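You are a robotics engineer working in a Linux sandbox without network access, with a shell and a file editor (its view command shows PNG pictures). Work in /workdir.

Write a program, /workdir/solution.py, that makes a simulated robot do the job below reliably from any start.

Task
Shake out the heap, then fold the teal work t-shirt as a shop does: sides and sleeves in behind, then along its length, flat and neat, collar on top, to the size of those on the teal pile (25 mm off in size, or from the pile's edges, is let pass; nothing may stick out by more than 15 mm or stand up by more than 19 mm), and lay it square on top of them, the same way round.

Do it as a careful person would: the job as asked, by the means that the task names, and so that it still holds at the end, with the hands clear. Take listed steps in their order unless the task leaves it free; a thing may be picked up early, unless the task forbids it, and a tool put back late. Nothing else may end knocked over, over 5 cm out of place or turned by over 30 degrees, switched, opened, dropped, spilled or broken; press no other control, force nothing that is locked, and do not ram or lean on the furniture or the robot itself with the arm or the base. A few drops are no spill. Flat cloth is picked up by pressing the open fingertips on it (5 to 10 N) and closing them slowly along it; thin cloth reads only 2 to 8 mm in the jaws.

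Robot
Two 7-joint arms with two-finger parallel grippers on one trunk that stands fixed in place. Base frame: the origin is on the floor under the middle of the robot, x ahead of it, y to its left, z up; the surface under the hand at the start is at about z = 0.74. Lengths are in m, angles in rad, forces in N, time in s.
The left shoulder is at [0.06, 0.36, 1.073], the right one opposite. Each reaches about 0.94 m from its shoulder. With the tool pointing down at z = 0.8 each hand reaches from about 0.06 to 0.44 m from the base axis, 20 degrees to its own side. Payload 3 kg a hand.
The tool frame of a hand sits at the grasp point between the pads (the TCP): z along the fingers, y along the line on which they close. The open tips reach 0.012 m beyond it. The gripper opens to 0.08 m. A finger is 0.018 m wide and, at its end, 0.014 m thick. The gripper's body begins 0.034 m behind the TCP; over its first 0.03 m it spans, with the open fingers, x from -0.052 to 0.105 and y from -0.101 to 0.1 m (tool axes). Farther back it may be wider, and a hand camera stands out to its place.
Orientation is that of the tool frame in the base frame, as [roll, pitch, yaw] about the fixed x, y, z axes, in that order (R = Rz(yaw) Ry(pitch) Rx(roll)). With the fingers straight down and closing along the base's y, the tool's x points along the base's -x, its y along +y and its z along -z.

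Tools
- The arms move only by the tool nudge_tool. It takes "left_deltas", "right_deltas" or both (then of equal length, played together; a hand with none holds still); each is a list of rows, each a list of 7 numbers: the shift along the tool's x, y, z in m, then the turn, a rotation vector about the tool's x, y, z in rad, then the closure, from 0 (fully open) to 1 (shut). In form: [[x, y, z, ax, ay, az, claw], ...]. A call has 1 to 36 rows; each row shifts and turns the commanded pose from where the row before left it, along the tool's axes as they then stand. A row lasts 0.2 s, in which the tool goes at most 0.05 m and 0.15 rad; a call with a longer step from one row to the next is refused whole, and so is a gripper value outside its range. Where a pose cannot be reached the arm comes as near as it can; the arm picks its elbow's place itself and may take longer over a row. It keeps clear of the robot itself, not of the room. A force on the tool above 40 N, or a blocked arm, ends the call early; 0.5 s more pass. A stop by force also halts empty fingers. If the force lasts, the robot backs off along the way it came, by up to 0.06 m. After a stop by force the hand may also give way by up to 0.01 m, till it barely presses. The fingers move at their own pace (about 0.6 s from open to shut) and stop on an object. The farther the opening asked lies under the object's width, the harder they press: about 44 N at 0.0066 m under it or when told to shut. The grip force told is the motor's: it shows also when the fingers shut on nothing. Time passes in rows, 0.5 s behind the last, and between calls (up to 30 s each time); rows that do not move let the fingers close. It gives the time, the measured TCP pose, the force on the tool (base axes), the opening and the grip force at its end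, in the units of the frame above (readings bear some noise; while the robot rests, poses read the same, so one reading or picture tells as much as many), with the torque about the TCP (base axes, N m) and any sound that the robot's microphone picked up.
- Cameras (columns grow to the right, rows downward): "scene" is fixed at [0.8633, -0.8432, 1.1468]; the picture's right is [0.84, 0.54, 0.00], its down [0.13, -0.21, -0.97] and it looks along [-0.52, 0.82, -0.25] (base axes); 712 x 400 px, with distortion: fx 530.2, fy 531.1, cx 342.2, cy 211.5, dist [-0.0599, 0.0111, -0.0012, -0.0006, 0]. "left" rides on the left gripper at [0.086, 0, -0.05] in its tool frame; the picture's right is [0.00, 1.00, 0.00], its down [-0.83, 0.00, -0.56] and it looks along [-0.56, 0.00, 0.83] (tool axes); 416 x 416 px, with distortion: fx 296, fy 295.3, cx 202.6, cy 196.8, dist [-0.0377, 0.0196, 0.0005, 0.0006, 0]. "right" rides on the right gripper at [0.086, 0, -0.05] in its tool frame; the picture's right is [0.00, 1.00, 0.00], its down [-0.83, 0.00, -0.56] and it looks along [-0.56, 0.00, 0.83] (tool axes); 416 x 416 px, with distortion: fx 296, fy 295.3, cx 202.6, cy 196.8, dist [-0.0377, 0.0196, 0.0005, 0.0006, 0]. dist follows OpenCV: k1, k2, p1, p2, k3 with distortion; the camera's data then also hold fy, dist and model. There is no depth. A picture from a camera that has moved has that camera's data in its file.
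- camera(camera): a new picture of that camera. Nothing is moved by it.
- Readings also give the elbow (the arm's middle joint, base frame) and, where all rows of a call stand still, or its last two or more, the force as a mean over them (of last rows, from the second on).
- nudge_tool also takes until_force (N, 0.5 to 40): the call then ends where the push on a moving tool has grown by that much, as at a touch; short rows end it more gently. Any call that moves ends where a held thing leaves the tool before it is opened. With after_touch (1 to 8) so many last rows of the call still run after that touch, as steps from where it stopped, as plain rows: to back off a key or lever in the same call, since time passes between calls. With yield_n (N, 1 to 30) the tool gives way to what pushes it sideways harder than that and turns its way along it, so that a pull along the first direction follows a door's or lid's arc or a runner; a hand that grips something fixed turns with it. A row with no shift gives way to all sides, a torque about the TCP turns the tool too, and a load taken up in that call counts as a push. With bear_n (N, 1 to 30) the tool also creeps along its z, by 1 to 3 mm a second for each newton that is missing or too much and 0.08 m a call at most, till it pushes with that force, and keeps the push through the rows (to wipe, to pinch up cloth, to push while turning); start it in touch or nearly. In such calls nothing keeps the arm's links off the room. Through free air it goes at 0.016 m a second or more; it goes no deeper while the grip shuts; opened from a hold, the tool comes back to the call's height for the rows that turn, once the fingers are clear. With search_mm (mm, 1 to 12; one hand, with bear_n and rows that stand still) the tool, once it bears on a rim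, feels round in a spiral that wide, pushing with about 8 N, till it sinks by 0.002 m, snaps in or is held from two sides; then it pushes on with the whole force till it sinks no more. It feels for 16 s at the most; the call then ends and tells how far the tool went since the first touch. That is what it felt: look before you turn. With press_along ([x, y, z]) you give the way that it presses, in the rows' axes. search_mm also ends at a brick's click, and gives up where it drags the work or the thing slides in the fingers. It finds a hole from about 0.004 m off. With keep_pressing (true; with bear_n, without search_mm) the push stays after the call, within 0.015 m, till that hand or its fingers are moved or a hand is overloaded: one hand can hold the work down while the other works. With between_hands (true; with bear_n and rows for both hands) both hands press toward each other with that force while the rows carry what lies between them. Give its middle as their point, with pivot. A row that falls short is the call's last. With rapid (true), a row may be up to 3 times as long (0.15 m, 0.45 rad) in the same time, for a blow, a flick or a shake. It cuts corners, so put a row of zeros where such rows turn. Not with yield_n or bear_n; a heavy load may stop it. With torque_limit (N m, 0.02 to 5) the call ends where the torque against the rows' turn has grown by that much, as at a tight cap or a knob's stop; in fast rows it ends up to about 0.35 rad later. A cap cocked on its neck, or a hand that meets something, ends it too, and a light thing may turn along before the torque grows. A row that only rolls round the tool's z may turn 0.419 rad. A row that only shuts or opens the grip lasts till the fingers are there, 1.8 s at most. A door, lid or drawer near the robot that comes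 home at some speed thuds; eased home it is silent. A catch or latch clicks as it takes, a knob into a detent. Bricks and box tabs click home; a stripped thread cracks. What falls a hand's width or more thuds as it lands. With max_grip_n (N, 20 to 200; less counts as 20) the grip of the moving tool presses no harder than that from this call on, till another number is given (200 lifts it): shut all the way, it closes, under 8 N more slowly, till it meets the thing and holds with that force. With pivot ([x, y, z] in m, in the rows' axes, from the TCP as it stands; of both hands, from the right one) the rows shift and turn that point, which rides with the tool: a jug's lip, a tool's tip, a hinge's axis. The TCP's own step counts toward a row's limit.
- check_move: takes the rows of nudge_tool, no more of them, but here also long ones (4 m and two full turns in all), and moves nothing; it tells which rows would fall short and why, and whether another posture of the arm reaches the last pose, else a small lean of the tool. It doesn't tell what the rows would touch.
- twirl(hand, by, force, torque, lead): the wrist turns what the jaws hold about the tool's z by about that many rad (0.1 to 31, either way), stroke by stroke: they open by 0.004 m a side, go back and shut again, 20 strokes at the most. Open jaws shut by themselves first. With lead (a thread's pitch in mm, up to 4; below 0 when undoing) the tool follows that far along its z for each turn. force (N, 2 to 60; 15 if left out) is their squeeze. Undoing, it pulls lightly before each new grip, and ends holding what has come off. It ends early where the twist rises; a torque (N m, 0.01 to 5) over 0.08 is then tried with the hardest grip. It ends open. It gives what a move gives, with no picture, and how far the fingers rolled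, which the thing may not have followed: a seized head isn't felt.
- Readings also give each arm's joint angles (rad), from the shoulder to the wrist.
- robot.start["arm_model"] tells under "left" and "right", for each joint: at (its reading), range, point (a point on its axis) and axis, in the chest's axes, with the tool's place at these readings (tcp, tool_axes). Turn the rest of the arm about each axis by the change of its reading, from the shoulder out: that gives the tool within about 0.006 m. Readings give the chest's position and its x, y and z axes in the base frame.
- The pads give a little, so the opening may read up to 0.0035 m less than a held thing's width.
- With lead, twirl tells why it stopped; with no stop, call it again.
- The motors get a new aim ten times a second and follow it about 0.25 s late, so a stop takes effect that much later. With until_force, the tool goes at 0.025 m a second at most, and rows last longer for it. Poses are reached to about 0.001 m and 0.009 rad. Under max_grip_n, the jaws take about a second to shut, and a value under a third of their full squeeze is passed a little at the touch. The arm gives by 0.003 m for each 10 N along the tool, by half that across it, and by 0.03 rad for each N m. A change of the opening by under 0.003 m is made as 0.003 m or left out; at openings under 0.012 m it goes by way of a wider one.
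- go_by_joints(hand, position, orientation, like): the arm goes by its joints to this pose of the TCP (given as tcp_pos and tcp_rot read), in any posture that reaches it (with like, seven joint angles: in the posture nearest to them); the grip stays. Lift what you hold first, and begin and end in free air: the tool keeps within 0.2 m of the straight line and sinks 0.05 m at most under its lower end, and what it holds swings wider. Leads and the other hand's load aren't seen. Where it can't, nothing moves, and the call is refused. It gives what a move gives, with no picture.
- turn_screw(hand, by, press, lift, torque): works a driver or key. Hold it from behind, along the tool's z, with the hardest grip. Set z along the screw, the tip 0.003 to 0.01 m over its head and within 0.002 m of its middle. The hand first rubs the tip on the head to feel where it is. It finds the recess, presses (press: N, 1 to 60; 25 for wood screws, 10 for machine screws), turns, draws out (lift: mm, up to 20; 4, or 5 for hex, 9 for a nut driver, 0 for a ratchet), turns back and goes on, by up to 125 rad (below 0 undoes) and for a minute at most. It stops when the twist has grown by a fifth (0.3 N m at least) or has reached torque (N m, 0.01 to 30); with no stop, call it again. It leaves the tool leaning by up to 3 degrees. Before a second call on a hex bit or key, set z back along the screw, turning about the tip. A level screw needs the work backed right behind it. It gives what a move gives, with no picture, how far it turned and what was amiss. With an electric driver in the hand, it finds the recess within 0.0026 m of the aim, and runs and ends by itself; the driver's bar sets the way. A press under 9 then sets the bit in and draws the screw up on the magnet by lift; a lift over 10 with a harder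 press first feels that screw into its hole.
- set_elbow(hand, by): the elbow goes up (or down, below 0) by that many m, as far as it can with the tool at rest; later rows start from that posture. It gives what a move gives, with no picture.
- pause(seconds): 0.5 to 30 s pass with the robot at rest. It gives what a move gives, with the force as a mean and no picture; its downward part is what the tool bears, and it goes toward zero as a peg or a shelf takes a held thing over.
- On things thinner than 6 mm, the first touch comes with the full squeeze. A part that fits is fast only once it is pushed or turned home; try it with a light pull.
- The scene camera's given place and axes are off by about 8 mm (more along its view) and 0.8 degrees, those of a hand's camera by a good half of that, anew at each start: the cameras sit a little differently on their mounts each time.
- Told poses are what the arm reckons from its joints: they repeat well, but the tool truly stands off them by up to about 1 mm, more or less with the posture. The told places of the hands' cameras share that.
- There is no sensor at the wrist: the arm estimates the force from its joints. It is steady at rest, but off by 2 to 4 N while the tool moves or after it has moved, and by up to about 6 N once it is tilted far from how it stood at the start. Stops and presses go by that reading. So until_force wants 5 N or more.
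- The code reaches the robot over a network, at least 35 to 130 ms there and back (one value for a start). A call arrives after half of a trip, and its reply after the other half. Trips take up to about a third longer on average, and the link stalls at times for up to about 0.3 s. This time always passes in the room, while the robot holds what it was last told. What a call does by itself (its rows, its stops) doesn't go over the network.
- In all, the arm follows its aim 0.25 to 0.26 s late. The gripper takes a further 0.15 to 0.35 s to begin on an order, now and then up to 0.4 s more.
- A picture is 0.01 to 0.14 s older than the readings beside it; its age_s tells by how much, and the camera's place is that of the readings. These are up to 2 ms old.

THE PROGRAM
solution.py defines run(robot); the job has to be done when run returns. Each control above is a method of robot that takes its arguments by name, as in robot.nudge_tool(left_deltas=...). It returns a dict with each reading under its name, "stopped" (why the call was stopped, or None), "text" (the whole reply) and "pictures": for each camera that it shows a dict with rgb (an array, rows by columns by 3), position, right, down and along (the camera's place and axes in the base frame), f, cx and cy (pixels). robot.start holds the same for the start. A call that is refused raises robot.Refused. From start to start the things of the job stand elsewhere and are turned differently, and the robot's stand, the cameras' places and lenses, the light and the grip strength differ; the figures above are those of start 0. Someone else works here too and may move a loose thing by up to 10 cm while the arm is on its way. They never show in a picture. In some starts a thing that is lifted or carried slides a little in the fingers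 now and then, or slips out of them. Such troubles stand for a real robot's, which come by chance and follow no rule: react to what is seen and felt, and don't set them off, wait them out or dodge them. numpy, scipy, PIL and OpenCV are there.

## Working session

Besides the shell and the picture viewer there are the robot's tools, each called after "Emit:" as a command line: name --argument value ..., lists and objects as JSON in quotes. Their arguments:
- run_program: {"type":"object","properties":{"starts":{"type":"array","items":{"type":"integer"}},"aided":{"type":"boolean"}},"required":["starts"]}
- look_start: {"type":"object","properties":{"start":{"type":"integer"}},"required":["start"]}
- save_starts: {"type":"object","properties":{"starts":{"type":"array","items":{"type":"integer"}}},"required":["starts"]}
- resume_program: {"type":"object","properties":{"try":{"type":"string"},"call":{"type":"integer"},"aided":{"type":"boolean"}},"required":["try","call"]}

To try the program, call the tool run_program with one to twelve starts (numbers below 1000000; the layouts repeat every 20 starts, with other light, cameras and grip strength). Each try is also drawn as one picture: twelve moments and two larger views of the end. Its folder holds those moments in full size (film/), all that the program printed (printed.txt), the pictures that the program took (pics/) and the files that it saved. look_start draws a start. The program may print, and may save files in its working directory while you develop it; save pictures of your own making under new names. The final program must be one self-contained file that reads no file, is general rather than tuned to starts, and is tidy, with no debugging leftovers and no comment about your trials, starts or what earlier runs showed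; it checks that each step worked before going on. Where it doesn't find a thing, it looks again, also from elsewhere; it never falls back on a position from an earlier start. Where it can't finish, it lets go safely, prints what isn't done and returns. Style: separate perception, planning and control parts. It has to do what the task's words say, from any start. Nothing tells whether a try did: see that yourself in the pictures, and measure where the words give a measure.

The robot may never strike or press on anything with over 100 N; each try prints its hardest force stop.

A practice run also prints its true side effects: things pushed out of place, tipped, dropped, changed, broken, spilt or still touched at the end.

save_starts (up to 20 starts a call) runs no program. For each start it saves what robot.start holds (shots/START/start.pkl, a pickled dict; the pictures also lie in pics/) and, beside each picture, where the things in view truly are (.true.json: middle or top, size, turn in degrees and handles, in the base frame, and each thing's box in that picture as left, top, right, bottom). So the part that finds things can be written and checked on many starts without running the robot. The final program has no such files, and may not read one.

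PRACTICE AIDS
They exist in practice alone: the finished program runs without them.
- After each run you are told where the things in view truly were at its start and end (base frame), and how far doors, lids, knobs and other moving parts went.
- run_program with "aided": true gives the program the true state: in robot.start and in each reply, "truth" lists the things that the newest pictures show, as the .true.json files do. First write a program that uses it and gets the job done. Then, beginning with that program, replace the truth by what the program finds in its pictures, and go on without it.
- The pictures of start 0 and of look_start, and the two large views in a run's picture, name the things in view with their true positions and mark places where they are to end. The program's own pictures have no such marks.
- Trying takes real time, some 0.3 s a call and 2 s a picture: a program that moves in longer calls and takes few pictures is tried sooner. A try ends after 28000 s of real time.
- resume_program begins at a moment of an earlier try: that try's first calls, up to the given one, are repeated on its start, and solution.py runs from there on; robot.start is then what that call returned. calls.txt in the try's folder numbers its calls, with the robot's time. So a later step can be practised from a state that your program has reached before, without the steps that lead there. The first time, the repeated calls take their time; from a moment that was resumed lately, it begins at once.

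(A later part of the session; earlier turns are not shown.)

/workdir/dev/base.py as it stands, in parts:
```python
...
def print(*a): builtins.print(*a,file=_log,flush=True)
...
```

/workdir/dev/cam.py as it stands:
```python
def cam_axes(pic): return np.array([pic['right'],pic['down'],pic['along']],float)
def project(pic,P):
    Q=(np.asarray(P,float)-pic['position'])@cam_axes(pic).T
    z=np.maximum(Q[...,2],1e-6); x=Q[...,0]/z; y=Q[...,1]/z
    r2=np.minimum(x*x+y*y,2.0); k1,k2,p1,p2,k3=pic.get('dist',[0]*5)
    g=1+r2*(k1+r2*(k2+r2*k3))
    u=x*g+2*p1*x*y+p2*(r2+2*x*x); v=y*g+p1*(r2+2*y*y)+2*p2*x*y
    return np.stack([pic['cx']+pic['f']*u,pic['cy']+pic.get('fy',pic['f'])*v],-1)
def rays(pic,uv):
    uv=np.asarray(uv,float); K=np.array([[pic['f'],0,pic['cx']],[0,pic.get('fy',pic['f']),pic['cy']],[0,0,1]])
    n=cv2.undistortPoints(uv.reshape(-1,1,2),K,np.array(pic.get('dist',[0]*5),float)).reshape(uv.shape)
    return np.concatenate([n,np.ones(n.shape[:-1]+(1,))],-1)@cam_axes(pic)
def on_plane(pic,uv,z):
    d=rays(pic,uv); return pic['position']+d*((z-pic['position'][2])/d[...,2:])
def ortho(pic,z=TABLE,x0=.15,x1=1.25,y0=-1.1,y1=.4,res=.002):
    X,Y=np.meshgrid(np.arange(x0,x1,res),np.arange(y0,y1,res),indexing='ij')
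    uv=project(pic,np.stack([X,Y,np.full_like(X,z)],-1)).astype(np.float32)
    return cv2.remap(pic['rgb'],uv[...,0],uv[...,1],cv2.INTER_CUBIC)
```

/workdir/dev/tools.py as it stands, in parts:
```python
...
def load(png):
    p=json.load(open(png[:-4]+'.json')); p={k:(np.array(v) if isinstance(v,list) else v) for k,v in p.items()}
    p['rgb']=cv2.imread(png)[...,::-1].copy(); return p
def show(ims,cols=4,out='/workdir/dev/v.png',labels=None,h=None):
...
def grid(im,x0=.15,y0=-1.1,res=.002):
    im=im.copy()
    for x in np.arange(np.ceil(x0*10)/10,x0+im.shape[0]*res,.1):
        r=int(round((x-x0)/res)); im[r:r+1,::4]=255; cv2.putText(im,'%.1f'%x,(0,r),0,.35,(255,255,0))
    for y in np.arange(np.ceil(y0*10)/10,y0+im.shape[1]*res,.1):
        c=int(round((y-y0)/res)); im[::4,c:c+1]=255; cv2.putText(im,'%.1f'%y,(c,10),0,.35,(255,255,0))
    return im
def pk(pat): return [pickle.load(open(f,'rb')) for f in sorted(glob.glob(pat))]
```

View /workdir/start0/pics/000_scene.png

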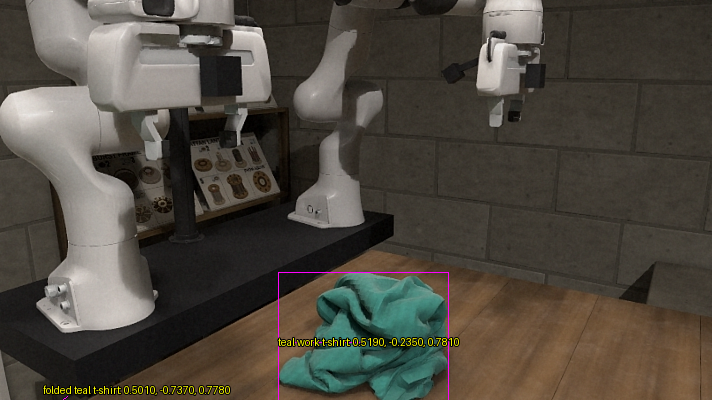

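```bash
cd /workdir; ls runs/005_start4 runs/006_start12 runs/006_start12/pics; cat runs/006_start12/calls.txt | tail -40; cat shots/0/pics/000_scene.true.json | head -c 3000
```

```text
runs/005_start4:
calls.txt
film
film.png
log.txt
pics
printed.txt
solution.py

runs/006_start12:
calls.txt
film
film.png
log.txt
pics
printed.txt
solution.py

runs/006_start12/pics:
028_right.json
028_right.png
030_right.json
030_right.png
035_right.json
035_right.png
038_scene.json
038_scene.png
040_scene.json
040_scene.png
044_left.json
044_left.png
045_right.json
045_right.png
1 0.1 s camera
2 2.6 s nudge_tool
3 5.1 s nudge_tool
4 7.0 s nudge_tool
5 10.3 s nudge_tool
6 10.4 s camera
7 13.4 s nudge_tool
8 13.4 s camera
9 19.6 s nudge_tool
10 19.7 s camera
11 23.1 s nudge_tool
12 27.6 s nudge_tool
13 27.7 s camera
14 29.4 s nudge_tool
15 29.5 s camera
16 29.6 s camera
17 31.7 s nudge_tool
18 36.1 s nudge_tool
19 36.2 s camera
20 41.3 s nudge_tool
21 41.4 s camera
22 45.8 s nudge_tool
23 45.9 s camera
24 49.1 s nudge_tool
25 50.0 s nudge_tool
26 53.0 s nudge_tool
27 53.1 s camera
28 58.0 s nudge_tool
29 58.1 s camera
30 61.9 s nudge_tool
31 62.0 s camera
32 63.5 s nudge_tool
33 68.1 s nudge_tool
34 68.2 s camera
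35 68.2 s camera
{"time_s": 0.0, "things": [{"name": "teal work t-shirt", "centre": [0.519, -0.235, 0.781], "corners": [[0.622, -0.306, 0.749], [0.584, -0.15, 0.798], [0.419, -0.171, 0.748], [0.443, -0.364, 0.749]], "top_z": 0.871, "own_corners": [[0.424, -0.248, 0.749], [0.527, -0.213, 0.741], [0.433, -0.342, 0.748], [0.444, -0.171, 0.741]], "lies_open": 0.12, "neck": [0.625, -0.269, 0.744], "box": [278, 272, 448, 408]}, {"name": "folded teal t-shirt", "centre": [0.501, -0.737, 0.778], "size": [0.286, 0.372, 0.02], "yaw": -94.0, "tilt": 0, "foot_top_z": [0.769, 0.788], "box": [43, 414, 91, 427]}, {"name": "folded teal t-shirt", "centre": [0.506, -0.751, 0.758], "size": [0.286, 0.372, 0.02], "yaw": -97.0, "tilt": 0, "foot_top_z": [0.745, 0.771]}, {"name": "laundry board", "centre": [0.501, -0.743, 0.744], "size": [0.31, 0.37, 0.009], "yaw": -95.0, "tilt": 0, "foot_top_z": [0.74, 0.749]}]}
```

View /workdir/runs/006_start12/film.png

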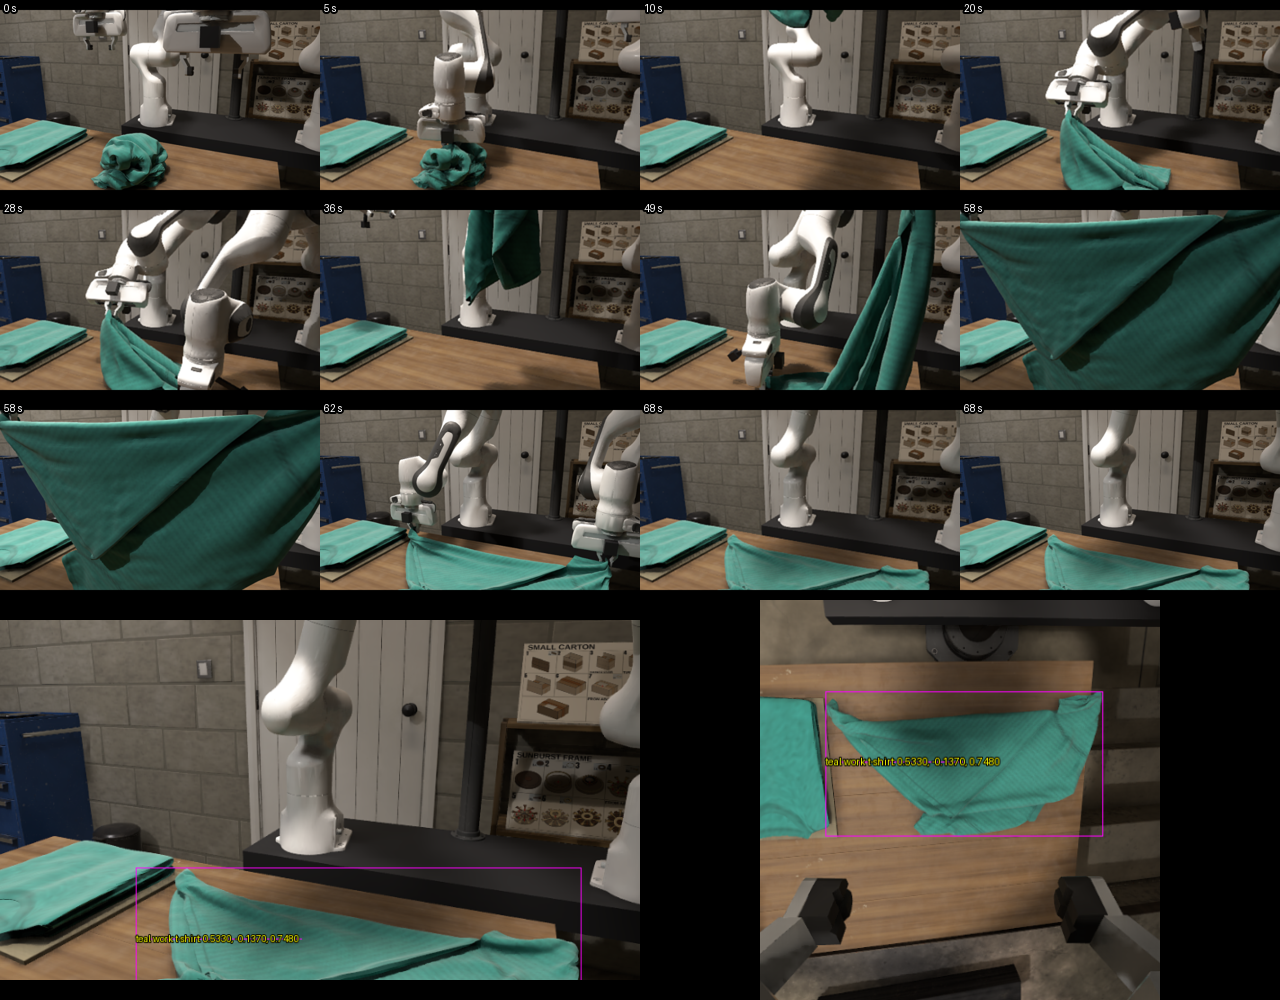

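```bash
cd /workdir; ls runs/005_start4/pics; cat > /tmp/a.py <<'E'
exec(open('/workdir/dev/tools.py').read())
ims=[]
for d in ['005_start4','006_start12']:
    fs=sorted(glob.glob(f'/workdir/runs/{d}/pics/*.png'))[-1:]
    for f in fs:
        p=load(f); ims.append(grid(ortho(p,.745,.25,.85,-.6,.3,.00125),.25,-.6,.00125))
show(ims,2)
E
python3 /tmp/a.py; tail -3 runs/005_start4/log.txt; tail -1 runs/006_start12/log.txt
```

```text
028_right.json
028_right.png
030_right.json
030_right.png
035_right.json
035_right.png
038_scene.json
038_scene.png
040_scene.json
040_scene.png
044_left.json
044_left.png
045_right.json
045_right.png
    r p=[0.4639, -0.2912, 1.4255] F=[0.5, 0.4, 1.0] w=0.08 q=[-0.1, 0.0, 0.1, 1.0, 0.2, 2.4, 0.2]
    SHORT left 0.012 
{'name': 'teal work t-shirt', 'centre': [0.525, -0.107, 0.749], 'corners': [[0.746, -0.227, 0.75], [0.696, 0.09, 0.742], [0.358, 0.229, 0.742], [0.354, -0.5, 0.754]], 'top_z': 0.78, 'own_corners': [[0.354, -0.495, 0.742], [0.681, -0.205, 0.75], [0.396, 0.207, 0.732], [0.709, -0.201, 0.741]], 'lies_open': 0.51, 'neck': [0.622, 0.12, 0.742]}
{'name': 'teal work t-shirt', 'centre': [0.533, -0.137, 0.748], 'corners': [[0.722, -0.307, 0.754], [0.635, 0.144, 0.762], [0.348, 0.211, 0.752], [0.346, -0.501, 0.742]], 'top_z': 0.783, 'own_corners': [[0.346, -0.501, 0.742], [0.668, -0.223, 0.783], [0.369, 0.202, 0.758], [0.685, -0.268, 0.741]], 'lies_open': 0.54, 'neck': [0.661, 0.072, 0.742]}
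```

View /workdir/dev/v.png

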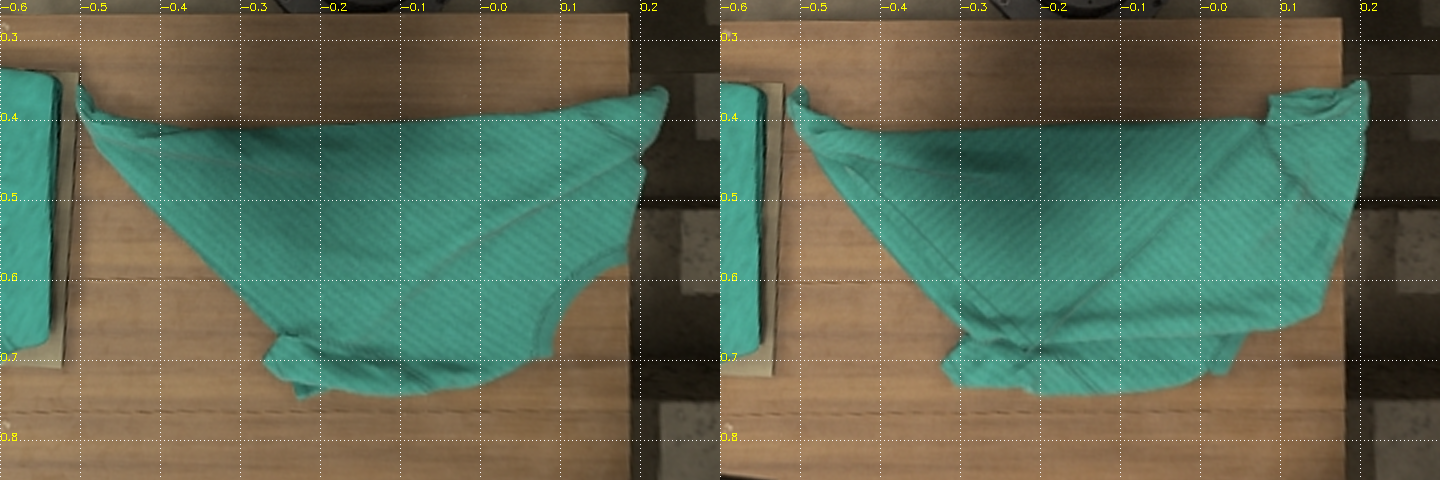

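```bash
cd /workdir; cat > /tmp/a.py <<'E'
exec(open('/workdir/dev/tools.py').read())
ims=[]
for s in [0,1,9,11,18]:
    ps=pk(f'/workdir/runs/010_start{s}/p*_cal_*.pkl')
    for p in ps[:2]:
        im=ortho(p,.745,.25,.8,-.55,.0,.002)
        t=[t for t in (p['truth'] or []) if 'work' in t['name']]
        if t:
            for k,c in enumerate(t[0]['own_corners']):
                cv2.putText(im,str(k),(int((c[1]+.55)/.002)-4,int((c[0]-.25)/.002)+4),0,.45,(255,0,0),1)
        ims.append(im)
show(ims,4)
E
python3 /tmp/a.py; python3 - <<'E'
import json
for s in range(20):
    t=json.load(open(f'/workdir/shots/{s}/pics/000_scene.true.json'))['things']
    w=[x for x in t if 'work' in x['name']]
    b=[x for x in t if 'board' in x['name']]
    print(s,w[0]['centre'] if w else None,w[0]['own_corners'][2] if w else None,b[0]['centre'] if b else None,b[0]['yaw'] if b else None)
E
```

```text
0 [0.519, -0.235, 0.781] [0.433, -0.342, 0.748] [0.501, -0.743, 0.744] -95.0
1 [0.531, -0.265, 0.781] [0.617, -0.158, 0.748] [0.53, -0.752, 0.744] -86.0
2 [0.519, -0.235, 0.781] [0.433, -0.342, 0.748] None None
3 [0.519, -0.235, 0.781] [0.433, -0.342, 0.748] [0.506, -0.694, 0.744] -104.0
4 [0.531, -0.265, 0.781] [0.617, -0.158, 0.748] [0.513, -0.665, 0.744] -93.0
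5 [0.531, -0.265, 0.781] [0.617, -0.158, 0.748] [0.505, -0.659, 0.744] -78.0
6 [0.531, -0.265, 0.781] [0.617, -0.158, 0.748] [0.508, -0.713, 0.744] -81.0
7 [0.531, -0.265, 0.781] [0.617, -0.158, 0.748] [0.475, -0.675, 0.744] -90.0
8 [0.531, -0.265, 0.781] [0.617, -0.158, 0.748] [0.491, -0.656, 0.744] -92.0
9 [0.531, -0.265, 0.781] [0.617, -0.158, 0.748] [0.506, -0.753, 0.744] -86.0
10 [0.531, -0.265, 0.781] [0.617, -0.158, 0.748] [0.477, -0.686, 0.744] -90.0
11 [0.519, -0.235, 0.781] [0.433, -0.342, 0.748] [0.49, -0.745, 0.744] -84.0
12 [0.519, -0.235, 0.781] [0.433, -0.342, 0.748] None None
13 [0.531, -0.265, 0.781] [0.617, -0.158, 0.748] [0.527, -0.684, 0.744] -93.0
14 [0.519, -0.235, 0.781] [0.433, -0.342, 0.748] [0.511, -0.717, 0.744] -108.0
15 [0.519, -0.235, 0.781] [0.433, -0.342, 0.748] [0.474, -0.726, 0.744] -91.0
16 [0.519, -0.235, 0.781] [0.433, -0.342, 0.748] None None
17 [0.531, -0.265, 0.781] [0.617, -0.158, 0.748] None None
18 [0.531, -0.265, 0.781] [0.617, -0.158, 0.748] [0.47, -0.708, 0.744] -89.0
19 [0.531, -0.265, 0.781] [0.617, -0.158, 0.748] [0.493, -0.717, 0.744] -96.0
```

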